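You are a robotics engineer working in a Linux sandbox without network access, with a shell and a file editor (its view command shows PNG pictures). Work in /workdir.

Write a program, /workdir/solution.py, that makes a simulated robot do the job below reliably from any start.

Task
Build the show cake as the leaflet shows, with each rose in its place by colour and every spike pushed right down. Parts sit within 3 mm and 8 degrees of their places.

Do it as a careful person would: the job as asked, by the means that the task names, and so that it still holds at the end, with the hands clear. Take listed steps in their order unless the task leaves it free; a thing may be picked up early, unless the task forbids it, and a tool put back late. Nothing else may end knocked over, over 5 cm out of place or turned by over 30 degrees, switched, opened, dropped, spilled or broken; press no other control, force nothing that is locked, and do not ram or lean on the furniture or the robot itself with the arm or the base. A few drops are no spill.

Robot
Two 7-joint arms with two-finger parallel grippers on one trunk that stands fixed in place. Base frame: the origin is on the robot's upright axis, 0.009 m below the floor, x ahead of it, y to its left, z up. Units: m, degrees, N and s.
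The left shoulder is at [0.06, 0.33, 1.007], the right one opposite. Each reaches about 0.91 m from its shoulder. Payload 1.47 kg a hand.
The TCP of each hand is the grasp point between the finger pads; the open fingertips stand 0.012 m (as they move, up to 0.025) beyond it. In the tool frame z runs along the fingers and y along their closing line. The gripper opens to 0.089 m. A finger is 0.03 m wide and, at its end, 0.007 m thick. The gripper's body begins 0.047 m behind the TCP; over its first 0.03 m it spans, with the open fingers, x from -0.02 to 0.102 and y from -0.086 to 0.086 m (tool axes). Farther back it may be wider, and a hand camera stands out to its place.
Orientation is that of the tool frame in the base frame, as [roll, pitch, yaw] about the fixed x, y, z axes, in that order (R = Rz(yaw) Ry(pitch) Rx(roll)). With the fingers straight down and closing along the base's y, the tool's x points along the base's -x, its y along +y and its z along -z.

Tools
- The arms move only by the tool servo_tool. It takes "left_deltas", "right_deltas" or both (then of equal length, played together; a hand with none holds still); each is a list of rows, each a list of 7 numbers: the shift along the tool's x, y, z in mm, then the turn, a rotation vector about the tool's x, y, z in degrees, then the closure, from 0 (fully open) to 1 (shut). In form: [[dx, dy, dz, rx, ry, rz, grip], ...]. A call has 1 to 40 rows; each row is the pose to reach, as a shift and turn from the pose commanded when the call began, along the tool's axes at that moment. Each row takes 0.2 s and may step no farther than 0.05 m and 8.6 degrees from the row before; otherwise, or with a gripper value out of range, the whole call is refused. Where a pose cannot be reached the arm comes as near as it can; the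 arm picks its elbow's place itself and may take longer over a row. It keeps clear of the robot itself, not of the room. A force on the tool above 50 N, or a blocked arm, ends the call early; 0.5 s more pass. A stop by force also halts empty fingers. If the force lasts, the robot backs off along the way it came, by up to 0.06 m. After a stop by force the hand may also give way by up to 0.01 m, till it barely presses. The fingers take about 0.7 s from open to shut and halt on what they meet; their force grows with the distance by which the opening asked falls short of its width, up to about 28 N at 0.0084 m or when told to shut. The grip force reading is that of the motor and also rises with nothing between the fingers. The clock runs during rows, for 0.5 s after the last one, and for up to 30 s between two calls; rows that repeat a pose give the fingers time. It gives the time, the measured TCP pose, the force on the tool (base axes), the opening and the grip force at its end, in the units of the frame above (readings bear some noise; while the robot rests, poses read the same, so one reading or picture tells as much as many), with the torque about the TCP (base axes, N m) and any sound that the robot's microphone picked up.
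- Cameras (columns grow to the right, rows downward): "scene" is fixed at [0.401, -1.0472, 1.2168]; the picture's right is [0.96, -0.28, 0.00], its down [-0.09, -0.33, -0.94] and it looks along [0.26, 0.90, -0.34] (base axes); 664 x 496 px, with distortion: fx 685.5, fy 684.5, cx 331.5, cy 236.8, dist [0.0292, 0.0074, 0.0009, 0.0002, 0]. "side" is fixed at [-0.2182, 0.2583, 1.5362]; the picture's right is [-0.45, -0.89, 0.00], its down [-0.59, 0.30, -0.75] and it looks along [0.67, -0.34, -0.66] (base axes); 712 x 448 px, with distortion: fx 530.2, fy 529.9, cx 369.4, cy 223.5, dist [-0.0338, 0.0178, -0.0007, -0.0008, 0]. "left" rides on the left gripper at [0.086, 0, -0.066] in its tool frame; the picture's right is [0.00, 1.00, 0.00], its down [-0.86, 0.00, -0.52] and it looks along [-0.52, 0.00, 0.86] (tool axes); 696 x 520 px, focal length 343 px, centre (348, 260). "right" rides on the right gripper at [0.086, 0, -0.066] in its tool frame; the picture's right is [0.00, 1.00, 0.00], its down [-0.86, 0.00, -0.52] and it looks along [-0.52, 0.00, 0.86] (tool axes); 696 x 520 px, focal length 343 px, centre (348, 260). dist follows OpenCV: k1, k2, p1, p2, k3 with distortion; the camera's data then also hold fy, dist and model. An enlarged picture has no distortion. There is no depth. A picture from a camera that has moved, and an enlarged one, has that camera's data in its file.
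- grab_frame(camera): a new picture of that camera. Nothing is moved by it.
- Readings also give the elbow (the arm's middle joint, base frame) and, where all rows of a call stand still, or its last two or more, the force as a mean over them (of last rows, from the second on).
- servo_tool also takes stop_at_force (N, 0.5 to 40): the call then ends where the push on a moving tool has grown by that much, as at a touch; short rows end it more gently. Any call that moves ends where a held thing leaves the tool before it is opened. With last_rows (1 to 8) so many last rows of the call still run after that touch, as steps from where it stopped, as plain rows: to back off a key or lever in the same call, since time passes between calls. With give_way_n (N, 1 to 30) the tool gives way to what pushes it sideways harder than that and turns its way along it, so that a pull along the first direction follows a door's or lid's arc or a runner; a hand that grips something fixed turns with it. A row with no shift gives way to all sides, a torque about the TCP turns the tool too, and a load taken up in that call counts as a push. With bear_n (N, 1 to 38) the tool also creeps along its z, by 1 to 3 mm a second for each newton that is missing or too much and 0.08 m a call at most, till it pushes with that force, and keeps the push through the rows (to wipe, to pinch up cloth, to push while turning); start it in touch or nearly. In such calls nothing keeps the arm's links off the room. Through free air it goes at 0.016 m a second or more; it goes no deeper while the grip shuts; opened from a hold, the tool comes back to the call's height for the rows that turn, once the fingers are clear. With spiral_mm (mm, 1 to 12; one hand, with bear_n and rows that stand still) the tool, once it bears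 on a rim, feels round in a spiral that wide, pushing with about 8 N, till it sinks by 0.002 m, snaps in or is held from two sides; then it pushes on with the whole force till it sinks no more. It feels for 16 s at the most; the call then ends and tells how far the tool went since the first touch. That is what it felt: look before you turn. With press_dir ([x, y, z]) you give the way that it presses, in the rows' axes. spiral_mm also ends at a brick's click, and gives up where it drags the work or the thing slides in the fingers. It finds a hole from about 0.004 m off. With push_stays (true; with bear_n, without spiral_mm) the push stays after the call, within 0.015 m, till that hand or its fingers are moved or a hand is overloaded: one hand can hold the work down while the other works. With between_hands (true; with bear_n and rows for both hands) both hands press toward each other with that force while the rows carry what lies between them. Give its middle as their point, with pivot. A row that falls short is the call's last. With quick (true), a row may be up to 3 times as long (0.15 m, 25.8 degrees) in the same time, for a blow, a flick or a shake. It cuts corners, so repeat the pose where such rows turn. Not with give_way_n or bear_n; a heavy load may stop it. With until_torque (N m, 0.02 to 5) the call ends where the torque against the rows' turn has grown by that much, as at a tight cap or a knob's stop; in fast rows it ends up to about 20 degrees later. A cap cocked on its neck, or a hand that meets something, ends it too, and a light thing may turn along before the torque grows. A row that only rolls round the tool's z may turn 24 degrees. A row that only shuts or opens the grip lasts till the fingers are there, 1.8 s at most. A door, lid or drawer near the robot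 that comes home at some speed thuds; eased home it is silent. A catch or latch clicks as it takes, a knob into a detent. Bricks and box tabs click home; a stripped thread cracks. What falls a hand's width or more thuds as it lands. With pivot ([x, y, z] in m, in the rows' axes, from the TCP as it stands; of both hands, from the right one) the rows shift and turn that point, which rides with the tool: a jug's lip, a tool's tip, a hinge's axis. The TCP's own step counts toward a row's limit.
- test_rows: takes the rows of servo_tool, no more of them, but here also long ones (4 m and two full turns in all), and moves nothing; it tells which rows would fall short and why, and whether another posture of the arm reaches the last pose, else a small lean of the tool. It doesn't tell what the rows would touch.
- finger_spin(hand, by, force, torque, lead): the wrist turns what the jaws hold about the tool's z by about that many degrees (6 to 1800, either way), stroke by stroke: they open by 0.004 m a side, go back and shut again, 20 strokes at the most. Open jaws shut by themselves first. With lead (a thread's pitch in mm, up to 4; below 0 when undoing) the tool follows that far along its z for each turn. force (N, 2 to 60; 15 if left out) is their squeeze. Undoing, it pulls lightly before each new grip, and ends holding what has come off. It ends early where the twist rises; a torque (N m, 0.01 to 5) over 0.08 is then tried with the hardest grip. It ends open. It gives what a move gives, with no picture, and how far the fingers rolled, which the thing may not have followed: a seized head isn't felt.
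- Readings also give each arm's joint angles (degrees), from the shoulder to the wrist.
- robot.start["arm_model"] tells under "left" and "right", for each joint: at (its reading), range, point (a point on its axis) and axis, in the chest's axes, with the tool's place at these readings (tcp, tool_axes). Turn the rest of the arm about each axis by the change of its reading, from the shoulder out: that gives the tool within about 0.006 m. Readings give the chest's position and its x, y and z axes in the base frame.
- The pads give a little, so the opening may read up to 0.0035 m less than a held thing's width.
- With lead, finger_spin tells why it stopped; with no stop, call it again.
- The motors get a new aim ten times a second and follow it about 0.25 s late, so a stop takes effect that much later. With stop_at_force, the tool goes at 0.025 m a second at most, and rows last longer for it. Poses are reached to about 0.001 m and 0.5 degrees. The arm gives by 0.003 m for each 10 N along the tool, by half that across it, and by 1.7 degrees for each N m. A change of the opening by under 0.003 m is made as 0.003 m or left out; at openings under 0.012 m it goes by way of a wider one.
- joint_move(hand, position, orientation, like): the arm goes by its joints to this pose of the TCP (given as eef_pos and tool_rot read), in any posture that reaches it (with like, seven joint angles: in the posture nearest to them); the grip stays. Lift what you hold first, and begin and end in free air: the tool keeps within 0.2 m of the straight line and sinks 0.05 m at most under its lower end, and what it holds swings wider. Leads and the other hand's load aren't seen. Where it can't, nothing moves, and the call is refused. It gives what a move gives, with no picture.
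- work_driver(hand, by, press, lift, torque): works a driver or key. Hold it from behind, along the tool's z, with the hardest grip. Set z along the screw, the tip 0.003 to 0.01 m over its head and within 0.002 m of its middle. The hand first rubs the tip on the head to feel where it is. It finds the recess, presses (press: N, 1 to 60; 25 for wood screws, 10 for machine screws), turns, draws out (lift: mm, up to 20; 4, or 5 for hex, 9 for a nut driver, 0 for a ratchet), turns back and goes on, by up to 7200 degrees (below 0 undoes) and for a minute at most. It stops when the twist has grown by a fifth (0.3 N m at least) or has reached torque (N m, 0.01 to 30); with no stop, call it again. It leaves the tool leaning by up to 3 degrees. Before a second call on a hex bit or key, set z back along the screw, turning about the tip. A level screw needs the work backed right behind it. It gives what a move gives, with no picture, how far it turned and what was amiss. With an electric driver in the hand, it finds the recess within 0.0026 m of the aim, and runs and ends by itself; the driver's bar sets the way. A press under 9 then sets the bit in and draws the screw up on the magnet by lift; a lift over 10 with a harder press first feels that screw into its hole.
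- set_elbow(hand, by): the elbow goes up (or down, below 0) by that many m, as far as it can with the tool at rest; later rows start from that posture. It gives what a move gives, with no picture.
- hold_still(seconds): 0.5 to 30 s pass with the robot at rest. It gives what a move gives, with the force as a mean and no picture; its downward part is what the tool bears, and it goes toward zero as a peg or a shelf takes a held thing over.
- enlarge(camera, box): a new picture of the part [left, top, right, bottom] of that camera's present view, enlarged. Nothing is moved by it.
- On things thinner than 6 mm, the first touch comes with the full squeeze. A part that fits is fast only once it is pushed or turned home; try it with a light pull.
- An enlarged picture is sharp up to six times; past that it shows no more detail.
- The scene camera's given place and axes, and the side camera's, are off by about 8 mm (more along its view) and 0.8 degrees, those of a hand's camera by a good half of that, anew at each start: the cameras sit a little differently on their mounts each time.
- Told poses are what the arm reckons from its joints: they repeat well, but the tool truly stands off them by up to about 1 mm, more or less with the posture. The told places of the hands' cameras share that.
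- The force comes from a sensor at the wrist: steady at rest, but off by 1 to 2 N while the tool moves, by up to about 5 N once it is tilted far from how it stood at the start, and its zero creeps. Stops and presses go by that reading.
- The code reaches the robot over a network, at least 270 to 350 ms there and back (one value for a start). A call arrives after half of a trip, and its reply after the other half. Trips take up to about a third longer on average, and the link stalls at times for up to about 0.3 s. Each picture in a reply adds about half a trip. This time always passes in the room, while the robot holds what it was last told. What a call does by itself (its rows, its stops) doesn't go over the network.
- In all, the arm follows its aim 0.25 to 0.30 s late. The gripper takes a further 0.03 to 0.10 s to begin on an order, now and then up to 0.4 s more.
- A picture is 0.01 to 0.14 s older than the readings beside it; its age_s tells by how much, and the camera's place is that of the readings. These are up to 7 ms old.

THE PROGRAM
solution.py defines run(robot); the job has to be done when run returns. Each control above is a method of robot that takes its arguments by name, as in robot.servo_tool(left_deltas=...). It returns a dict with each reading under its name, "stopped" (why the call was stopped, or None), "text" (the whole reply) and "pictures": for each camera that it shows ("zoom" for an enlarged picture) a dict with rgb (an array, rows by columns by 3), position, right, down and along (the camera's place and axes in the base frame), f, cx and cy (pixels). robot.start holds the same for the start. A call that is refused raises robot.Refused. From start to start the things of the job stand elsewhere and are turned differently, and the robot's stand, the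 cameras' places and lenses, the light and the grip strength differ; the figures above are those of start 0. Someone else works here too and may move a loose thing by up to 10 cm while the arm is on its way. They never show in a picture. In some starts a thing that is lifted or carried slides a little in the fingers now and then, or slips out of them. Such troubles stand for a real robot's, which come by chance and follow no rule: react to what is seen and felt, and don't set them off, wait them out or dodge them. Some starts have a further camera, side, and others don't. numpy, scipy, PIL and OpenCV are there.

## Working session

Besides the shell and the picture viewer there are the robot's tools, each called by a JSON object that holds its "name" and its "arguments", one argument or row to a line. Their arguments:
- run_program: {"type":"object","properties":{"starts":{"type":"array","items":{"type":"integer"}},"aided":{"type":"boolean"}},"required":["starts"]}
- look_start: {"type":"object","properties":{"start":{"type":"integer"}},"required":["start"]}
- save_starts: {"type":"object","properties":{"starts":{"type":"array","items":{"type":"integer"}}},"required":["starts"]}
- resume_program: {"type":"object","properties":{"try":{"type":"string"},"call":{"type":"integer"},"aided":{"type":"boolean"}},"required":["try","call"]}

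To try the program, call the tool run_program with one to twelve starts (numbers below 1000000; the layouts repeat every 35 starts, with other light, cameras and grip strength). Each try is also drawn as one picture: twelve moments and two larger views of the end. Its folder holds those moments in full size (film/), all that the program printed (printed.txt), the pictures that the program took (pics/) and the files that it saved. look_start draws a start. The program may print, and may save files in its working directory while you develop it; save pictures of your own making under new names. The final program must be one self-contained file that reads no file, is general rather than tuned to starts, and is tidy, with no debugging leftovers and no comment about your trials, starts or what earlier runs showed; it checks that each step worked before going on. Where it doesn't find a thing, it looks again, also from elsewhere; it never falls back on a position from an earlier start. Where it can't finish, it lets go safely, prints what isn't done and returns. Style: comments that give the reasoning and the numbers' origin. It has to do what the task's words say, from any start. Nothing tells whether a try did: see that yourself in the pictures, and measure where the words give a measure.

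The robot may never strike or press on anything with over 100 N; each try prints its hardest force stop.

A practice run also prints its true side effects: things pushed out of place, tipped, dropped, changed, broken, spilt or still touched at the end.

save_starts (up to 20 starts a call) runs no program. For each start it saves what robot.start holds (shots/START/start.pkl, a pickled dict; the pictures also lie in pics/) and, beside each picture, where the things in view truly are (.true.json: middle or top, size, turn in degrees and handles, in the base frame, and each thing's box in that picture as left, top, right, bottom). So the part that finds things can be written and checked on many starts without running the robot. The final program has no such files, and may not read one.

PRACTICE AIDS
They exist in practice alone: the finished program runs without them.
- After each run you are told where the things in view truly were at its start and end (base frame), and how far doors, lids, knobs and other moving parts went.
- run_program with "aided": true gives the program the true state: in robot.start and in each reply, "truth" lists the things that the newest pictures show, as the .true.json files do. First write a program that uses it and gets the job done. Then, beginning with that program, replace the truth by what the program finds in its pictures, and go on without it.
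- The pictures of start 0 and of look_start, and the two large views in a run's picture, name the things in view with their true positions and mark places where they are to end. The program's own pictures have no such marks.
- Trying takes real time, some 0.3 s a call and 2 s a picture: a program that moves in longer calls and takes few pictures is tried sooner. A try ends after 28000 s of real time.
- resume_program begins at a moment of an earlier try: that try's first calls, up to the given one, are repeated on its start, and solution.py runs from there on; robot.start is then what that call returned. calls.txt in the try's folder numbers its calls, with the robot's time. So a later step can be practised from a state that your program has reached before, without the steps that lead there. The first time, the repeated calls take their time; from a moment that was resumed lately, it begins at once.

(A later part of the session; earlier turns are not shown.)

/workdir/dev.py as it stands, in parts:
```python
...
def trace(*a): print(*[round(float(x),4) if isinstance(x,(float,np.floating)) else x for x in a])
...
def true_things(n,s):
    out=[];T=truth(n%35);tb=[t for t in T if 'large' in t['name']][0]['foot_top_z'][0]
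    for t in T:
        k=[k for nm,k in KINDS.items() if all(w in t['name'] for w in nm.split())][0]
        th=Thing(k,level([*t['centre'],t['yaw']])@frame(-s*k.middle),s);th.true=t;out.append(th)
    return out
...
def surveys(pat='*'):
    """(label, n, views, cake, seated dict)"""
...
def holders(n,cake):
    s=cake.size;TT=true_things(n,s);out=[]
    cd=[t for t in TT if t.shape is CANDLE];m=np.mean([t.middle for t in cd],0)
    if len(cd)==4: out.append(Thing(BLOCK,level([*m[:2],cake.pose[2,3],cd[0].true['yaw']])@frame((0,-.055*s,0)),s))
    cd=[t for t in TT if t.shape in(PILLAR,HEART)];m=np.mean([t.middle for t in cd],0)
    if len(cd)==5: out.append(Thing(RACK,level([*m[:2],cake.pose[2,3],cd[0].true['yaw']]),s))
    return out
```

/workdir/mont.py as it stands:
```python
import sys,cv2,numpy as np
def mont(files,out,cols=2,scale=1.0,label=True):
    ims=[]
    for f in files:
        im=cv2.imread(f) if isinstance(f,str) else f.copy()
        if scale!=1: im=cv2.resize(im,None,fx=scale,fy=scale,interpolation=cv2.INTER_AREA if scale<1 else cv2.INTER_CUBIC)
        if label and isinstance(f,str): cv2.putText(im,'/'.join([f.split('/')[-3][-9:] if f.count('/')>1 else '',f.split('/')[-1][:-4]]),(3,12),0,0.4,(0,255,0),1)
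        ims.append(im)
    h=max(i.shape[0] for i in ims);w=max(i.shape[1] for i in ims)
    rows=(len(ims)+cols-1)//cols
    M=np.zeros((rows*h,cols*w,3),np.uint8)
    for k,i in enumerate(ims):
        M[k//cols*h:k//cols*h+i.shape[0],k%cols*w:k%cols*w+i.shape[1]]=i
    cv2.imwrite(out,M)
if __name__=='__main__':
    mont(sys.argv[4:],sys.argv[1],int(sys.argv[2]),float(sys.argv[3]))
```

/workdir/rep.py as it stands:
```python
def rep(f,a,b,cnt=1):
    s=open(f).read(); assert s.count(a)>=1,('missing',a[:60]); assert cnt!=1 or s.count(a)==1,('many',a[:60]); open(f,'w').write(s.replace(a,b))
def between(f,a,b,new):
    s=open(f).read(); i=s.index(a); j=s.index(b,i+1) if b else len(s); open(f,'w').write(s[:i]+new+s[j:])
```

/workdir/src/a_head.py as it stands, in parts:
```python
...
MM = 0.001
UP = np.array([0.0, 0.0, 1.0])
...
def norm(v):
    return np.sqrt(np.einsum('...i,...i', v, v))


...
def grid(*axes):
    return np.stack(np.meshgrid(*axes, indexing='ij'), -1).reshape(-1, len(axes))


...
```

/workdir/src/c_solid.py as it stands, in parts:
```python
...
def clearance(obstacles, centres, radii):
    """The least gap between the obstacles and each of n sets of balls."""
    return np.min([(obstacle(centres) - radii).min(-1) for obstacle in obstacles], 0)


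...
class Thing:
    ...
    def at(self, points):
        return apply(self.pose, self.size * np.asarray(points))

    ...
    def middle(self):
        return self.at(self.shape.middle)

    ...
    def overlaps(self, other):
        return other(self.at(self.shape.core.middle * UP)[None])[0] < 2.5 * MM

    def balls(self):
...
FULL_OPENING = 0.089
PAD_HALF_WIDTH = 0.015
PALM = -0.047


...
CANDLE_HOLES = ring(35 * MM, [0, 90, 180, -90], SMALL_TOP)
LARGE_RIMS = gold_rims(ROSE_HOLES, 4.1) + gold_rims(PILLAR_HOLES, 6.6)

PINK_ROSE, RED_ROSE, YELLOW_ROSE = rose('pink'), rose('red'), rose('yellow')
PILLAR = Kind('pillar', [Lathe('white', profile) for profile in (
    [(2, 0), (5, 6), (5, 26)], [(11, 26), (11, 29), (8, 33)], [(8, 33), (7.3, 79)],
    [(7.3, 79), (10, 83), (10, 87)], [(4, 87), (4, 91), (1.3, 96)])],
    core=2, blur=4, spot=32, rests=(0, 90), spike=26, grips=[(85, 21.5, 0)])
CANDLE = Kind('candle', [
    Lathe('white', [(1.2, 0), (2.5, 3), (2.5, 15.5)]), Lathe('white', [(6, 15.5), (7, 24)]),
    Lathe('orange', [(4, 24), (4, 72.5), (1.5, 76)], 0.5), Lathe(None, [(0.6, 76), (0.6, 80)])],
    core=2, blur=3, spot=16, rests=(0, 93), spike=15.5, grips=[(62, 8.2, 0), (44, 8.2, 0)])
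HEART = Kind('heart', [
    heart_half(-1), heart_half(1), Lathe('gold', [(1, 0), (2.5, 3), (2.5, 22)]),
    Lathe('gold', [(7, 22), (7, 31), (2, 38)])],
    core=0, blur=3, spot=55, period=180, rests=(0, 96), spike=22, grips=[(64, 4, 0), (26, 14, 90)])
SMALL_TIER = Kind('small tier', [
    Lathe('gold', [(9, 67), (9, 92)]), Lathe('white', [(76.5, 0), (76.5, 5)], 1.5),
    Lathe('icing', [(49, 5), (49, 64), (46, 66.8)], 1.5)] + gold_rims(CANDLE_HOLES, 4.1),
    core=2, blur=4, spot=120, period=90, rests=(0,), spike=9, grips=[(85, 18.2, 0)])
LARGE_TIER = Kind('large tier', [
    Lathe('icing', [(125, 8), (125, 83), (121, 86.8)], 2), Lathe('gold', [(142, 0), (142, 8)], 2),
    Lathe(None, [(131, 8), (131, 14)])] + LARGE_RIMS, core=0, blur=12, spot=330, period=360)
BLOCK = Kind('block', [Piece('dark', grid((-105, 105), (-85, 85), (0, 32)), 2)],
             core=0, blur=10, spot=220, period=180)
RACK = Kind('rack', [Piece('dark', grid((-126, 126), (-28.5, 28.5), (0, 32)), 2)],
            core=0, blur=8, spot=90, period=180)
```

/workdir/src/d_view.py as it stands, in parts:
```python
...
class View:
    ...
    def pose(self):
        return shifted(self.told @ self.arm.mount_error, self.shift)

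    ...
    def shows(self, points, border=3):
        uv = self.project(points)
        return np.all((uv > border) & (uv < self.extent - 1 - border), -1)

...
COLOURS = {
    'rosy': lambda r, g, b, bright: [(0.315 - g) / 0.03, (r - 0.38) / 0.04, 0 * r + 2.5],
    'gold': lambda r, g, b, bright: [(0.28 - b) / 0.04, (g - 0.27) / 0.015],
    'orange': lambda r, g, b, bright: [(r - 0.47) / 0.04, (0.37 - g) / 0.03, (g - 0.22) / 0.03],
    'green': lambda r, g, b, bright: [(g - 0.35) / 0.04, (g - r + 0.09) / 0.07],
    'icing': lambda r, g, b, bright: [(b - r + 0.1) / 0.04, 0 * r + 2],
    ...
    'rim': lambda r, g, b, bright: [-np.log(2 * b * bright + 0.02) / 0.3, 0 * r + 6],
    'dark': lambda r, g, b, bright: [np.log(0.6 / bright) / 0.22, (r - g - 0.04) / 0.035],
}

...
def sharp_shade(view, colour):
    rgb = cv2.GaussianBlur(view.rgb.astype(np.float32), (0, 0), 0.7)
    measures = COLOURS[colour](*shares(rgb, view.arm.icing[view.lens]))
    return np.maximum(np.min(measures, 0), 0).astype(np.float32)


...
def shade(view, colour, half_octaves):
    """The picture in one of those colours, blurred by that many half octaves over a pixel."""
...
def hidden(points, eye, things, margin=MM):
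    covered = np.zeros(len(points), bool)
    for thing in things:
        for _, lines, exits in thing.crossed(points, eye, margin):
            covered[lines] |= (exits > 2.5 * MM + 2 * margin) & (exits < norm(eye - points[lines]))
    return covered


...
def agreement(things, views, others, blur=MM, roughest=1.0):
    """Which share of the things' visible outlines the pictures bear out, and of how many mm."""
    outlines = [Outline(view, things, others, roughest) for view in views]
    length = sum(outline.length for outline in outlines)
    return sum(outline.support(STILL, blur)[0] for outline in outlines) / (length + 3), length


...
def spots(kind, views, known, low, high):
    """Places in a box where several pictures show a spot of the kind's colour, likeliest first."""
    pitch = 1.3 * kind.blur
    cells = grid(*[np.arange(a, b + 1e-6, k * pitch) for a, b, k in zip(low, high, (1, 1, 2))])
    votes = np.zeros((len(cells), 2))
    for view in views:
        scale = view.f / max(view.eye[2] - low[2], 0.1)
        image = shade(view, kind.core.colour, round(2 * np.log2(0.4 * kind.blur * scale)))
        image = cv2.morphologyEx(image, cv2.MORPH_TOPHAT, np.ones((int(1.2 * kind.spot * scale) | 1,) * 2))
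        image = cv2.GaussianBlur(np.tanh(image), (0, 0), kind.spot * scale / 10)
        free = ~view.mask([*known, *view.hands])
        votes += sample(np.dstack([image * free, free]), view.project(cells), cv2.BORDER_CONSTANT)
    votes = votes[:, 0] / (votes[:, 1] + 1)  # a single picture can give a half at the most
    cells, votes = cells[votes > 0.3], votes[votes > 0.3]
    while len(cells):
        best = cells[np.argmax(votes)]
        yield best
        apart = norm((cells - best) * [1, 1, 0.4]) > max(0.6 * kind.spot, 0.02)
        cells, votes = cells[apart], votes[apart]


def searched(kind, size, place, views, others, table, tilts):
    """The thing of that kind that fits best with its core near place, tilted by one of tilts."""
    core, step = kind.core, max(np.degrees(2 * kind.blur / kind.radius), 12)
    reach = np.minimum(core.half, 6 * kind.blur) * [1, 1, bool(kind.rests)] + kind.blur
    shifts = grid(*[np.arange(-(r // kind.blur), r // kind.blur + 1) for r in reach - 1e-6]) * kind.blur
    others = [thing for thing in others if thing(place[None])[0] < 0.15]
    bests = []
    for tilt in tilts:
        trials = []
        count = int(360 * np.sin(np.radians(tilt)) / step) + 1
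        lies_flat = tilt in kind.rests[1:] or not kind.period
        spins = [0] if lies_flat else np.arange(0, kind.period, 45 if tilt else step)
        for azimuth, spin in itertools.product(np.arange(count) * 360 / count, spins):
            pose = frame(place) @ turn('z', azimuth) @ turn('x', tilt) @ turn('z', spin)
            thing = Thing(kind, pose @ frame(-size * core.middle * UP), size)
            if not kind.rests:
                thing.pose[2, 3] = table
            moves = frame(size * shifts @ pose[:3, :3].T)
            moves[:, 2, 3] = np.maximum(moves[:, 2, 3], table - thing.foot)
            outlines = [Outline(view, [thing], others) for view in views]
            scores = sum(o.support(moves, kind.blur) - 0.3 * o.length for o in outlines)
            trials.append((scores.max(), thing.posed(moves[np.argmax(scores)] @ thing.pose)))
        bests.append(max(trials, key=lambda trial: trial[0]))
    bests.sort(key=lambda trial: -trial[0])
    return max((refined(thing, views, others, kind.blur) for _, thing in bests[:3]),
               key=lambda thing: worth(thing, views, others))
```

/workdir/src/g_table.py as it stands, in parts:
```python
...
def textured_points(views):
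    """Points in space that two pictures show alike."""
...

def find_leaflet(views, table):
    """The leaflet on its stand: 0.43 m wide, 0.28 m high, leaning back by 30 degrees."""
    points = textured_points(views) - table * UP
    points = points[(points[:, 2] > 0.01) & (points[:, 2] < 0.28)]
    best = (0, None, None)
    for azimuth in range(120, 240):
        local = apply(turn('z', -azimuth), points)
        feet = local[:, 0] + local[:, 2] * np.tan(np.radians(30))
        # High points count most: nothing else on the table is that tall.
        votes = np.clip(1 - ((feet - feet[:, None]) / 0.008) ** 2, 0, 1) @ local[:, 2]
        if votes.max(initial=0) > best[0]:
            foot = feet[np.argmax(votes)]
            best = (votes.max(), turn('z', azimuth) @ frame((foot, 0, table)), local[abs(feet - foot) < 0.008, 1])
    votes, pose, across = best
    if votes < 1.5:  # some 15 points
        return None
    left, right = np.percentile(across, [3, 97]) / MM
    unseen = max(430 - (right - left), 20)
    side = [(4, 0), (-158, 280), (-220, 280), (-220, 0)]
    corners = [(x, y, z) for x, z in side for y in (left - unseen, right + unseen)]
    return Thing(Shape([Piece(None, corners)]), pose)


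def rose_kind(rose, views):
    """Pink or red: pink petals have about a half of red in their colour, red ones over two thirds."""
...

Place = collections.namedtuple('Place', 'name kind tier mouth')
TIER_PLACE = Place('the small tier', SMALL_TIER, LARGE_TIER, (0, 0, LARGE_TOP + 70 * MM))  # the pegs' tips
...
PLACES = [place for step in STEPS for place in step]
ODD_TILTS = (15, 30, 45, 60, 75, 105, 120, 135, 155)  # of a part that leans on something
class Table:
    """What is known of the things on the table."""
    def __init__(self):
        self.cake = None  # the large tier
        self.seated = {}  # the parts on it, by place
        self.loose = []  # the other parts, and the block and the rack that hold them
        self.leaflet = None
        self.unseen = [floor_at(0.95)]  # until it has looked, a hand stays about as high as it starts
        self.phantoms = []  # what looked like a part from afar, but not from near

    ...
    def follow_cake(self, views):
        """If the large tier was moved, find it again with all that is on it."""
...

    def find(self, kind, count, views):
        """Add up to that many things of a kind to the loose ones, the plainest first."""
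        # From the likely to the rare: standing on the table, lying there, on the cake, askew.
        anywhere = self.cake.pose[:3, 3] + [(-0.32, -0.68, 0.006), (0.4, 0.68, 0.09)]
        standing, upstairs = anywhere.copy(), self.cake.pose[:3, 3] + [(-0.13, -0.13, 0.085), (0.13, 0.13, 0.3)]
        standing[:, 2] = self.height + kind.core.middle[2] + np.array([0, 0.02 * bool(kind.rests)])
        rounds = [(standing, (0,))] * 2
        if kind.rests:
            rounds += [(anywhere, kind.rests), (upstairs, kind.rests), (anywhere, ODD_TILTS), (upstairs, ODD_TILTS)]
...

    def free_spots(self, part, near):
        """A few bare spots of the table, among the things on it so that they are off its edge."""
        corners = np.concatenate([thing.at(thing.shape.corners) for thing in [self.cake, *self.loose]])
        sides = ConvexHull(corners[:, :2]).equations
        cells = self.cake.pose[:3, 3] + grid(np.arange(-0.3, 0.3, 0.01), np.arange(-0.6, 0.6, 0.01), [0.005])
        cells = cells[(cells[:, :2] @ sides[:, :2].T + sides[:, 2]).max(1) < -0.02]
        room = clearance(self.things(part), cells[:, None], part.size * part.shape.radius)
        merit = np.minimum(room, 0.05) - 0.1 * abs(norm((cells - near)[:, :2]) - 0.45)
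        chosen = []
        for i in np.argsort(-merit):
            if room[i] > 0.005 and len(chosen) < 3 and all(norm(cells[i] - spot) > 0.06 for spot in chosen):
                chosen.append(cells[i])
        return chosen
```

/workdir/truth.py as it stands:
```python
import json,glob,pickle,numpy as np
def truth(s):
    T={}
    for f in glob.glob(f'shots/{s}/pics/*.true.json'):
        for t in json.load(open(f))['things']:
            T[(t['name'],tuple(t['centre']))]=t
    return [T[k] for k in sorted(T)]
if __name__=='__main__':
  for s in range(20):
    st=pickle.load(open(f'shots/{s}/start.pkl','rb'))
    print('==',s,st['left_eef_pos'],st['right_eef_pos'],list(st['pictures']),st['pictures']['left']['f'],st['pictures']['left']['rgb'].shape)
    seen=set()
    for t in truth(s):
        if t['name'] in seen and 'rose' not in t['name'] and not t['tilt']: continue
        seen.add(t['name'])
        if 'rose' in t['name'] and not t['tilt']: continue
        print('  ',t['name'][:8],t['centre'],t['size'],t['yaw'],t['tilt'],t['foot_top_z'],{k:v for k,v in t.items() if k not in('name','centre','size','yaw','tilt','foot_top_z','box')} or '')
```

View /workdir/v/a.jpg

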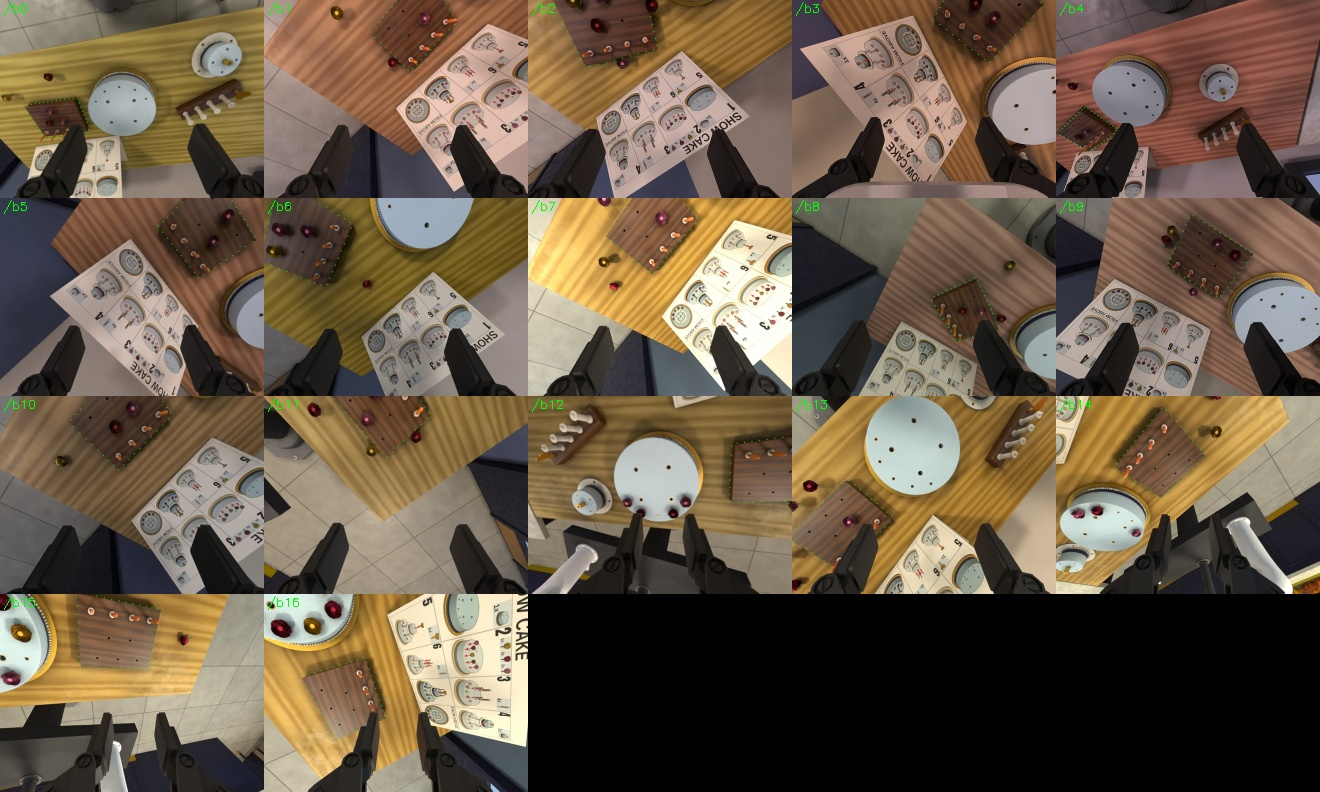

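```bash
cd /workdir && cat > e1.py <<'E'
from rep import *
f='src/d_view.py'
rep(f,"""    'dark': lambda r, g, b, bright: [np.log(0.6 / bright) / 0.22, (r - g - 0.04) / 0.035],
""","""    'dark': lambda r, g, b, bright: [np.log(0.22 / (abs(r - b) * bright + 0.005)) / 0.3,
                                     (r - b - 0.07) / 0.015, 0 * r + 4.5],
""")
rep(f,"kind.spot * scale / 10)","kind.spot * scale / 7)")
rep(f,"np.minimum(core.half, 6 * kind.blur) * [1, 1, bool(kind.rests)]","core.half * [1, 1, bool(kind.rests)]")
f='src/c_solid.py'
rep(f,"""PAD_HALF_WIDTH = 0.015
PALM = -0.047
""","")
rep(f,"LARGE_RIMS = gold","RACK_HOLES = grid(range(-100, 101, 50), [0], [32]) * MM\nLARGE_RIMS = gold")
f='src/g_table.py'
rep(f,'''def find_leaflet(views, table):''','''def find_leaflet(points, table):''')
rep(f,'''    points = textured_points(views) - table * UP
    points = points[(points[:, 2] > 0.01) & (points[:, 2] < 0.28)]
''','''    points = points[(points[:, 2] > table + 0.01) & (points[:, 2] < table + 0.28)] - table * UP
    points = points[np.unique((points / 0.012).round(), axis=0, return_index=True)[1]]
''')
rep(f,"    unseen = max(430 - (right - left), 20)\n","    unseen = max(430 - (right - left), 20)\n    trace('leaflet', pose[:3, 3], len(across), left, right, unseen)\n")
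rep(f,"np.percentile(across, [3, 97])","np.percentile(across, [1.5, 98.5])")
rep(f,"        self.leaflet = None\n","        self.leaflet, self.print_marks = None, np.zeros((0, 3))\n")
between(f,"    def find(self, kind","    def free_spots",'''    def hints(self, kind, count, views, earlier):
        """Where to look for things of a kind, and at which tilts, from the likely to the rare."""
        origin, core, tilts = self.cake.pose[:3, 3], kind.core.middle * UP, kind.rests or (0,)
        for thing in earlier:
            yield thing.at(core), tilts if thing.tilt > 12 else (0,)
        for rack, hole in itertools.product(self.loose, RACK_HOLES):
            if rack.shape is RACK and kind in (PILLAR, HEART):
                yield rack.at(hole + core - kind.spike * UP), (0,)
        # Upright on the table or in a holder, then lying, fallen on the cake, or leaning on something.
        upright, low = (origin + [(-0.32, -0.68, a), (0.4, 0.68, b)]
                        for a, b in ((core[2], core[2] + 0.02 * bool(kind.rests)), (0.006, 0.055)))
        upstairs = origin + [(-0.13, -0.13, 0.085), (0.13, 0.13, 0.3)]
        rounds = [(low, tilts) if 'rose' in kind.name else (upright, (0,))] * 2
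        if kind.rests:
            rounds += [(low, tilts), (upstairs, tilts), (low, ODD_TILTS), (upstairs, ODD_TILTS)]
        for box, tilts in rounds:
            bases = (LARGE_TIER, SMALL_TIER) if box is upstairs else (BLOCK, RACK) if kind.rests else ()
            known = [thing for thing in self.things() if thing.shape not in bases]
            for spot in itertools.islice(spots(kind, views, known, *box), count + 3):
                yield spot, tilts

    def find(self, kind, count, views, earlier):
        """Add up to that many plainly seen things to the loose ones. Gives the doubtful ones, best first."""
        doubtful, tried = [], set()
        for spot, tilts in self.hints(kind, count, views, earlier):
            near, others = views_of(spot, views), self.things()
            if len(near) < 2 or (*spot, tilts) in tried or clearance(others, spot[None], 0) < 0:
                continue
            tried.add((*spot, tilts))
            thing = searched(kind, self.cake.size, spot, near, others, self.height, tilts)
            share, length = agreement([thing], near, others)
            trace('   spot', kind.name, spot, thing.middle, round(thing.tilt), round(share, 2), round(length))
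            if share < 0.33 or length < 100 or any(map(thing.overlaps, others + alike(kind, self.phantoms))):
                continue
            if kind is RED_ROSE:
                thing.shape = rose_kind(thing, near)
            if share < (0.65 if kind is PILLAR else 0.5):  # much in the room is white
                doubtful.append((share, thing))
                continue
            trace('found', thing.shape.name, thing.middle, round(thing.tilt), share)
            self.loose.append(thing)
            if len(alike(kind, self.loose)) >= count:
                break
        return [thing for _, thing in sorted(doubtful, key=lambda pair: -pair[0])]

    def update(self, views):
        """Find everything that is not on the cake yet."""
        self.follow_cake(views)
        self.print_marks = np.r_[self.print_marks, textured_points(views)]
        self.leaflet = find_leaflet(self.print_marks, self.height)
        wanted = collections.Counter(place.kind for place in PLACES if place not in self.seated)
        wanted[RED_ROSE] += wanted[PINK_ROSE]  # these are found together and told apart later
        wanted[BLOCK] = wanted[RACK] = 1
        earlier, self.unseen, doubtful = self.loose, [], {}
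        self.loose = [thing for thing in earlier if len(views_of(thing.middle, views)) < 2]
        for kind in (SMALL_TIER, BLOCK, RACK, PILLAR, CANDLE, RED_ROSE, HEART, YELLOW_ROSE):
            if len(alike(kind, self.loose)) < wanted[kind]:
                doubtful[kind] = self.find(kind, wanted[kind], views, alike(kind, earlier))
                if not kind.rests:  # better to steer round a holder that is gone than into one that is there
                    doubtful[kind] += alike(kind, earlier)
        for kind, things in doubtful.items():
            for thing in things:
                if len(alike(kind, self.loose)) < wanted[kind] and not any(map(thing.overlaps, self.things())):
                    trace('doubtful', thing.shape.name, thing.middle, round(thing.tilt))
                    self.loose.append(thing)

''')
rep(f,'''Place = collections''','''def views_of(point, views):
    """The five nearest pictures that show a point. From over 0.75 m a part has too few pixels."""
    views = [view for view in views if view.shows(point, 10) and norm(view.eye - point) < 0.75
             and not hidden(point[None], view.eye, view.hands)[0]]
    return sorted(views, key=lambda view: norm(view.eye - point))[:5]


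def alike(kind, things):
    """The things of that kind, with pink and red roses as one."""
    return [thing for thing in things if thing.shape is kind or {thing.shape, kind} == {PINK_ROSE, RED_ROSE}]


Place = collections''')
E
python3 e1.py; cat > tf.py <<'E'
from dev import *
import dev
log=[]
dev.trace=lambda *a:log.append(a)
for pat in sys.argv[1:]:
  for lab,n,V,cake,seated in surveys(pat):
    log.clear();t0=time.time();TT=true_things(n,cake.size)+holders(n,cake)
    T=Table();T.cake=cake;T.seated=seated;T.update(V)
    same=lambda u,t:u.shape is t.shape and norm(u.middle-t.middle)<.014
    want=collections.Counter(p.kind for p in PLACES if p not in seated);want[BLOCK]=want[RACK]=1
    want.subtract(u.shape for u in T.loose if any(same(u,t) for t in TT))
    lo={}
    for a in log:
        if a[0]=='found': lo[a[1][:3]]=min(lo.get(a[1][:3],1),a[4])
    print(lab,'t%d'%(time.time()-t0),'leaf',[round(a[5]) for a in log if a[0]=='leaflet'],' '.join('%s%d'%(k,v*100) for k,v in lo.items()),'DOUBT',*[a[1] for a in log if a[0]=='doubtful'],'MISS',*[k.name for k in (+want)],'EXTRA',*[(u.shape.name,u.middle) for u in T.loose if not any(same(u,t) for t in TT)],flush=True)
E
(python3 tf.py '008_start1*' > o1.txt &  python3 tf.py '008_start[2-9]' '009*' > o2.txt; wait); cat o1.txt o2.txt
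```

```text
Still running in the background as job /tmp/bash_jobs.1000/a2b8f6534ad8 (pid 2886).
```

```bash
cd /workdir && cat o1.txt o2.txt; top -bn1 | head -12
```

```text
008_start1 t87 leaf [35] sma65 pil74 can60 red56 pin50 yel64 DOUBT block heart MISS heart rack EXTRA ('heart', array([0.661, 0.036, 0.823]))
008_start11 t112 leaf [20] sma58 pil74 can53 pin52 red54 yel72 DOUBT heart MISS pillar heart block rack EXTRA ('pillar', array([0.715, 0.379, 0.812])) ('heart', array([ 0.635, -0.063,  0.817]))
008_start13 t46 leaf [54] sma63 rac52 pil66 can56 red55 pin55 hea76 yel74 DOUBT block candle MISS EXTRA
008_start17 t37 leaf [39] sma71 blo51 rac57 pil89 can68 red70 pin62 hea76 DOUBT MISS pink rose yellow rose EXTRA
008_start18 t12 leaf [78] sma62 blo58 rac54 pil83 can63 red54 pin58 hea80 yel67 DOUBT MISS EXTRA
008_start19 t24 leaf [34] sma75 pil80 can58 pin61 red67 hea76 DOUBT yellow rose MISS red rose yellow rose block rack EXTRA ('yellow rose', array([0.705, 0.041, 0.75 ]))
008_start2 t12 leaf [56] sma76 blo52 rac52 pil76 can67 pin56 red72 hea80 yel77 DOUBT MISS EXTRA
008_start4 t10 leaf [20] sma77 blo58 rac58 pil89 can57 pin59 red68 hea83 yel63 DOUBT MISS EXTRA
008_start6 t332 leaf [20] red50 hea52 yel61 DOUBT small tier pillar pillar pillar pillar candle candle candle pink rose red rose pink rose MISS candle block rack EXTRA
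008_start8 t58 leaf [20] sma70 pil72 can64 red59 pin59 yel71 DOUBT block heart MISS heart rack EXTRA ('heart', array([ 0.631, -0.445,  0.768]))
008_start9 t11 leaf [24] sma72 pil72 can69 red50 pin55 hea83 yel69 DOUBT block MISS rack EXTRA
009_start0/d069 t76 leaf [43] sma65 pil78 can61 pin63 red73 yel76 DOUBT MISS heart block rack EXTRA
009_start0/d207 t10 leaf [61] sma69 pil85 can58 hea81 yel73 DOUBT MISS block rack EXTRA
top - 04:04:57 up  1:39,  0 users,  load average: 1.45, 1.89, 1.53
Tasks: 84 total, 2 running, 82 sleep, 0 d-sleep, 0 stopped, 0 zombie
%Cpu(s): 50.0 us,  0.0 sy,  0.0 ni, 47.5 id,  0.0 wa,  0.0 hi,  0.0 si,  2.5 st 
MiB Mem :   3984.7 total,   3203.2 free,    642.5 used,    361.9 buff/cache     
MiB Swap:      0.0 total,      0.0 free,      0.0 used.   3342.2 avail Mem 

  PID USER      PR  NI    VIRT    RES    SHR S  %CPU  %MEM     TIME+ COMMAND
 2893 agent     20   0  824436 371580  59956 R  99.1   9.1  11:35.56 python3.13
    1 root      10 -10   65728  13564   9900 S   0.0   0.3   0:24.28 process_a+
    2 root      20   0       0      0      0 S   0.0   0.0   0:00.00 kthreadd
    3 root      20   0       0      0      0 S   0.0   0.0   0:00.00 pool_work+
    4 root       0 -20       0      0      0 I   0.0   0.0   0:00.00 kworker/R+
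```

```bash
cd /workdir && kill -- -$(cat /tmp/bash_jobs.1000/a2b8f6534ad8/pid); cat > t3.py <<'E'
from dev import *
ims=[]
for lab,n,V,cake,seated in surveys():
    H=holders(n,cake);TT=true_things(n,cake.size);o=[]
    for b in H:
        W=views_of(b.middle,V)
        sp=list(itertools.islice(spots(b.shape,V,[cake],cake.pose[:3,3]+(-.32,-.68,.016),cake.pose[:3,3]+(.4,.68,.016)),8))
        o.append('%.2f %.2f'%(agreement([b],W,[cake])[0],agreement([b],W,[cake],.004)[0])+' '+' '.join('%d'%(norm(s-b.middle)*1000) for s in sp))
    print(lab[4:],' | '.join(o))
    if n in(11,6,0,19) and len(ims)<12:
      for v in views_of(H[-1].middle,V)[:1]+views_of(H[0].middle,V)[:2]:
        cv2.imwrite(f'v/b{len(ims)}.jpg',sharp_shade(v,'dark')*55);ims.append(f'v/b{len(ims)}.jpg')
os.system('python3 mont.py v/a.jpg 6 0.32 '+' '.join(ims))
E
python3 t3.py
```

```text
start1 0.43 0.55 57 567 75 348 692 173 114 247 | 0.42 0.56 28 87 87 29 628 556 600 673
start11 0.18 0.24 25 581 109 383 529 126 687 435 | 0.20 0.22 45 537 77 593 30 619 72 106
start13 0.38 0.55 30 649 102 675 309 272 782 445 | 0.52 0.68 94 30 45 749 75 700 28 592
start17 0.47 0.60 560 25 696 500 112 400 140 927 | 0.47 0.57 101 40 30 110 67 71 35 707
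start18 0.53 0.68 15 572 681 303 117 129 510 898 | 0.54 0.68 68 80 17 715 601 528 413 654
start19 0.22 0.35 23 580 693 393 118 451 113 274 | 0.41 0.50 77 94 42 21 249 230 298 71
start2 0.48 0.57 21 682 422 118 479 489 459 347 | 0.50 0.60 73 85 13 565 702 614 42 638
start4 0.56 0.68 17 566 686 356 270 318 1035 140 | 0.58 0.69 97 34 31 87 405 770 416 536
start6 -0.00 0.01 596 80 886 728 193 884 661 664 | -0.01 -0.01 77 32 542 639 91 539 45 94
start8 0.38 0.43 68 75 536 110 659 568 230 447 | 0.37 0.43 40 28 124 76 57 550 583 75
start9 0.33 0.40 27 109 632 765 340 620 463 448 | 0.40 0.46 33 81 97 36 691 741 600 952
start0/d069 0.00 0.03 21 112 223 562 411 134 506 448 | 0.05 0.09 224 87 660 27 45 636 516 572
start0/d207 0.03 0.05 45 670 508 116 94 551 361 648 | 0.04 0.06 79 22 69 217 264 124 69 344
start4/d070 0.54 0.64 23 613 111 733 307 396 396 271 | 0.51 0.64 64 31 120 87 34 539 609 724
start4/d185 0.53 0.63 16 591 709 123 1036 140 350 129 | 0.53 0.66 64 9 68 120 406 680 619 548
start4/d253 0.51 0.61 16 638 129 521 285 139 131 758 | 0.55 0.69 100 74 35 711 648 39 130 546
start4/d354 0.47 0.56 63 80 686 571 92 328 377 210 | 0.49 0.62 536 61 638 21 71 700 273 117[ WARN:0@2.202] global loadsave.cpp:1063 imwrite_ Unsupported depth image for selected encoder is fallbacked to CV_8U.
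```

View /workdir/v/a.jpg

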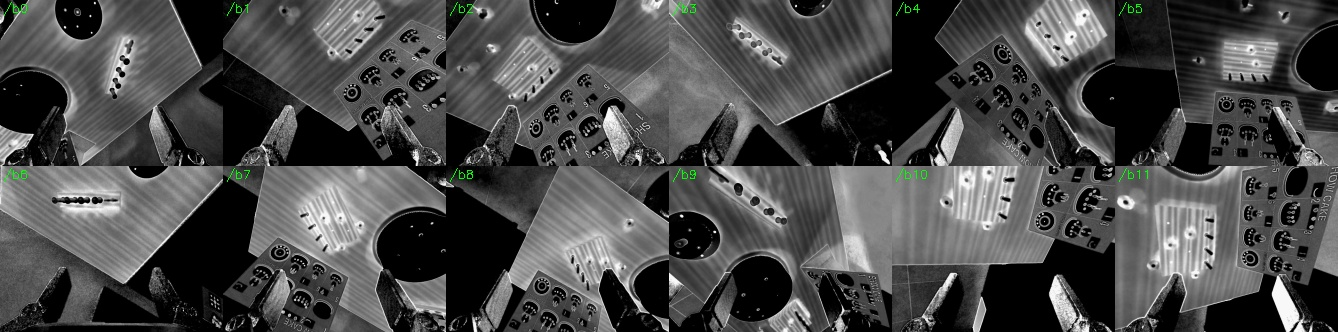

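```bash
cd /workdir && cat > t3.py <<'E'
from dev import *
VAR=[lambda r,g,b,bright:[np.log(0.22/(g*bright))/0.22,(r-b-0.07)/0.015],
     lambda r,g,b,bright:[np.log(0.22/(g*bright))/0.3,(r-g-0.04)/0.015],
     lambda r,g,b,bright:[np.log(0.22/(g*bright))/0.2,(r-g-0.03)/0.01]]
for lab,n,V,cake,seated in surveys():
  H=holders(n,cake);TT=true_things(n,cake.size);o=[]
  for fn in VAR:
    COLOURS['dark']=fn;sharp_shade.cache_clear();shade.cache_clear()
    for b in H:
        W=views_of(b.middle,V)
        sp=list(itertools.islice(spots(b.shape,V,[cake],cake.pose[:3,3]+(-.32,-.68,.016),cake.pose[:3,3]+(.4,.68,.016)),3))
        o.append('%.2f %.2f'%(agreement([b],W,[cake])[0],agreement([b],W,[cake],.004)[0])+' '+' '.join('%3d'%(norm(s-b.middle)*1000) for s in sp[:2]))
  print('%-12s'%lab[4:],' | '.join(o))
E
python3 t3.py
```

```text
start1       0.73 0.85  57  75 | 0.70 0.79 556 616 | 0.65 0.78  57  75 | 0.62 0.73 556 626 | 0.74 0.87  57  75 | 0.72 0.80 556 616
start11      0.51 0.59  25 109 | 0.62 0.63 593  67 | 0.45 0.52   6 578 | 0.55 0.58  45 593 | 0.53 0.60  18 389 | 0.63 0.65 603  67
start13      0.44 0.62  35 100 | 0.68 0.80 104  30 | 0.38 0.56  35 100 | 0.60 0.75 104  30 | 0.45 0.63  30 713 | 0.70 0.81 104  30
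start17      0.66 0.74  48  90 | 0.69 0.72  72  70 | 0.57 0.68  48  90 | 0.63 0.68  72 110 | 0.68 0.76  48 560 | 0.70 0.73  72  70
start18      0.70 0.82  15 129 | 0.63 0.75  74  87 | 0.62 0.75  20 116 | 0.57 0.69  87  64 | 0.72 0.84  90  48 | 0.64 0.76  74  87
start19      0.45 0.57  27 677 | 0.65 0.70  87  93 | 0.37 0.49  27 677 | 0.58 0.64  87  73 | 0.47 0.59 673  15 | 0.67 0.72  87  93
start2       0.49 0.56  43 102 | 0.66 0.71  87  26 | 0.43 0.50  43  93 | 0.62 0.68  91  26 | 0.51 0.58  43 102 | 0.71 0.75  91  81
start4       0.60 0.68  22 111 | 0.72 0.77  97 106 | 0.54 0.62  35 109 | 0.65 0.71  97 106 | 0.62 0.69  22 111 | 0.73 0.78 116  97
start6       0.42 0.60  62  78 | 0.48 0.61  88  32 | 0.36 0.53  62  78 | 0.41 0.54  88  28 | 0.43 0.62  61  73 | 0.50 0.63  88  32
start8       0.76 0.81  61  75 | 0.64 0.71 561 614 | 0.71 0.75  61  75 | 0.60 0.67 561 614 | 0.77 0.82  61  75 | 0.65 0.72 561 498
start9       0.63 0.69   2 129 | 0.70 0.72  37  92 | 0.56 0.62  10 122 | 0.64 0.67  80  23 | 0.64 0.70   2 129 | 0.72 0.73  37  92
start0/d069  0.39 0.44  11 536 | 0.42 0.48  93 527 | 0.32 0.38   7 709 | 0.36 0.42  93 527 | 0.40 0.46  11 510 | 0.44 0.50 239  93
start0/d207  0.35 0.41  61  81 | 0.53 0.57  32  87 | 0.32 0.37  61  81 | 0.45 0.50  32  87 | 0.37 0.42  46  87 | 0.55 0.59  43 102
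start4/d070  0.51 0.58  10 131 | 0.65 0.72 609  77 | 0.44 0.51  10 131 | 0.58 0.66  77  74 | 0.53 0.60  10 131 | 0.67 0.73 609  77
start4/d185  0.46 0.53  65  84 | 0.66 0.72  74  91 | 0.40 0.46  65  89 | 0.59 0.66  74  91 | 0.48 0.55  65  84 | 0.68 0.74  74  91
start4/d253  0.47 0.55  53  95 | 0.55 0.64  84 711 | 0.40 0.48  53  95 | 0.48 0.57  84 711 | 0.49 0.57  53  95 | 0.57 0.65  84 711
start4/d354  0.30 0.35  94 712 | 0.45 0.54 537  92 | 0.25 0.30  94 712 | 0.38 0.47 537  92 | 0.31 0.37  94 712 | 0.48 0.56 537  92
```

```bash
cd /workdir && cat > e1.py <<'E'
from rep import *
f='src/d_view.py'
between(f,"    'dark':","}\n","""    'dark': lambda r, g, b, bright: [np.log(0.22 / (g * bright)) / 0.18, (r - g - 0.03) / 0.01],
""")
f='src/g_table.py'
rep(f,"share, length = agreement([thing], near, others)\n","share, length = agreement([thing], near, others, kind.blur / 2)\n")
rep(f,"(SMALL_TIER, BLOCK, RACK, PILLAR, CANDLE","(SMALL_TIER, RACK, BLOCK, PILLAR, CANDLE")
f='src/c_solid.py'
rep(f,"""        return other(self.at(self.shape.core.middle * UP)[None])[0] < 2.5 * MM
""","""        if not self.shape.rests:  # a holder has parts over it, but nothing in it
            return self(other.middle[None])[0] < 0
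        return other(self.at(self.shape.core.middle * UP)[None])[0] < 2.5 * MM
""")
E
python3 e1.py; (timeout 500 python3 tf.py '008_start1*' '009_start0' > o1.txt &  timeout 500 python3 tf.py '008_start[2-9]' '009_start4' > o2.txt; wait); cat o1.txt o2.txt
```

```text
008_start1 t71 leaf [35] sma70 rac57 pil78 can60 red58 pin52 yel65 DOUBT block heart MISS heart block rack EXTRA ('rack', array([ 0.586, -0.139,  0.752])) ('block', array([0.578, 0.426, 0.752])) ('heart', array([0.661, 0.036, 0.823]))
008_start11 t9 leaf [20] sma63 rac74 blo63 pil78 can55 pin58 red57 hea82 yel73 DOUBT MISS EXTRA
008_start13 t20 leaf [54] sma69 rac83 blo67 pil70 can59 red60 pin61 hea76 yel80 DOUBT candle MISS EXTRA
008_start17 t23 leaf [39] sma75 rac77 blo89 pil90 can68 red73 pin68 hea76 DOUBT MISS pink rose yellow rose EXTRA
008_start18 t11 leaf [78] sma67 rac79 blo88 pil84 can63 red55 pin58 hea80 yel67 DOUBT MISS EXTRA
008_start19 t22 leaf [34] sma79 rac71 blo65 pil90 can59 pin67 red68 hea85 DOUBT yellow rose MISS red rose yellow rose EXTRA ('yellow rose', array([0.706, 0.041, 0.751]))
009_start0/d069 t19 leaf [43] sma75 rac55 pil84 can62 pin68 red74 hea81 yel78 DOUBT block MISS block EXTRA ('block', array([ 0.641, -0.286,  0.755]))
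009_start0/d207 t10 leaf [61] sma78 rac61 blo54 pil91 can61 hea86 yel75 DOUBT MISS EXTRA
008_start2 t13 leaf [56] sma81 rac78 blo69 pil79 can67 pin62 red72 hea79 yel79 DOUBT MISS EXTRA
008_start4 t11 leaf [20] sma81 rac77 blo69 pil90 can57 pin63 red69 hea82 yel66 DOUBT MISS EXTRA
008_start6 t57 leaf [20] sma50 rac66 blo67 pil69 red52 hea57 yel64 DOUBT pillar pillar pillar candle candle candle candle pink rose red rose pink rose MISS candle EXTRA ('candle', array([ 0.752, -0.299,  0.786]))
008_start8 t72 leaf [20] sma74 rac54 pil74 can64 red61 pin66 yel72 DOUBT block heart MISS heart block rack EXTRA ('rack', array([ 0.55 , -0.342,  0.751])) ('block', array([0.453, 0.25 , 0.751])) ('heart', array([ 0.631, -0.445,  0.763]))
008_start9 t10 leaf [24] sma79 rac74 blo71 pil88 can74 red53 pin64 hea89 yel71 DOUBT MISS EXTRA
009_start4/d070 t40 leaf [20] sma78 rac81 blo72 can71 pin71 red76 hea78 yel76 DOUBT pillar pillar pillar MISS pillar EXTRA ('pillar', array([0.264, 0.357, 0.788])) ('pillar', array([0.218, 0.296, 0.789])) ('pillar', array([0.271, 0.331, 0.81 ]))
009_start4/d185 t21 leaf [20] sma81 rac81 blo56 can72 red80 hea84 yel73 DOUBT pillar pillar pillar pillar MISS pillar EXTRA ('pillar', array([0.533, 0.004, 1.029])) ('pillar', array([0.213, 0.171, 0.774])) ('pillar', array([0.516, 0.045, 1.013])) ('pillar', array([0.203, 0.171, 0.753]))
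009_start4/d253 t32 leaf [20] sma80 blo60 can70 red76 hea73 DOUBT rack pillar pillar pillar pillar MISS pillar rack EXTRA ('rack', array([ 0.637, -0.308,  0.751])) ('pillar', array([ 0.847, -0.485,  0.777])) ('pillar', array([0.508, 0.155, 0.961])) ('pillar', array([0.248, 0.41 , 0.743])) ('pillar', array([0.437, 0.124, 1.   ]))
009_start4/d354 t7 leaf [42] sma78 rac60 blo50 pil80 can72 hea76 DOUBT MISS EXTRA
```

```bash
cd /workdir && cat > t3.py <<'E'
from dev import *
for lab,n,V,cake,seated in surveys():
  H=holders(n,cake);o=[]
  for b in H:
    for blur in (.010,.005):
        b.shape.blur=blur
        sp=list(itertools.islice(spots(b.shape,V,[cake],cake.pose[:3,3]+(-.32,-.68,.016),cake.pose[:3,3]+(.4,.68,.016)),4));r=[]
        for s in sp:
            W=views_of(s,V)
            if len(W)<2: continue
            t=searched(b.shape,cake.size,s,W,[cake],cake.pose[2,3],(0,));W=views_of(t.middle,V)
            r.append((agreement([t],W,[cake],.004)[0],norm(t.middle-b.middle)*1000))
        r.sort(reverse=True);r=r[:1]+[x for x in r if x[1]>14][:1]
        o.append('%-18s'%' '.join('%.2f:%d'%x for x in r))
  print('%-12s'%lab[4:],' | '.join(o))
E
python3 t3.py
```

```text
start1       0.89:0 0.44:638    | 0.89:0 0.44:638    | 0.81:1 0.57:576    | 0.57:576 0.57:576 
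start11      0.60:1 0.39:424    | 0.60:1 0.44:621    | 0.66:1 0.42:640    | 0.66:1 0.43:639   
start13      0.65:3 0.41:687    | 0.65:3 0.41:687    | 0.83:1 0.22:662    | 0.83:0 0.39:578   
start17      0.81:2 0.34:675    | 0.81:2 0.34:675    | 0.75:2             | 0.75:2            
start18      0.87:2 0.41:667    | 0.87:2 0.41:667    | 0.80:2 0.56:643    | 0.80:2 0.53:662   
start19      0.61:0 0.37:666    | 0.61:0 0.37:666    | 0.75:1 0.26:134    | 0.75:2            
start2       0.66:3 0.36:656    | 0.66:3 0.48:31     | 0.78:1 0.30:654    | 0.78:1 0.44:615   
start4       0.69:1 0.43:689    | 0.69:1 0.37:660    | 0.79:0 0.26:626    | 0.79:0 0.33:612   
start6       0.64:3 0.33:660    | 0.64:3 0.41:39     | 0.67:0 0.37:639    | 0.67:0 0.30:541   
start8       0.83:1 0.55:27     | 0.83:1 0.53:26     | 0.66:630 0.66:630  | 0.66:631 0.66:631 
start9       0.71:1 0.35:618    | 0.71:1 0.38:635    | 0.74:0 0.34:653    | 0.74:0 0.44:581   
start0/d069  0.41:21 0.41:21    | 0.48:0 0.47:20     | 0.55:2 0.28:201    | 0.44:639 0.44:639 
start0/d207  0.52:2 0.38:685    | 0.50:2 0.38:685    | 0.62:1 0.43:29     | 0.62:1            
start4/d070  0.64:2 0.38:719    | 0.62:0 0.42:38     | 0.74:1 0.26:628    | 0.74:1 0.38:650   
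start4/d185  0.63:2 0.36:640    | 0.63:2 0.36:640    | 0.75:0             | 0.75:0 0.46:644   
start4/d253  0.66:2 0.39:647    | 0.65:1 0.39:647    | 0.72:1 0.43:649    | 0.70:1 0.43:649   
start4/d354  0.49:3 0.42:690    | 0.49:3 0.42:690    | 0.61:1 0.41:623    | 0.61:1 0.41:624   
```

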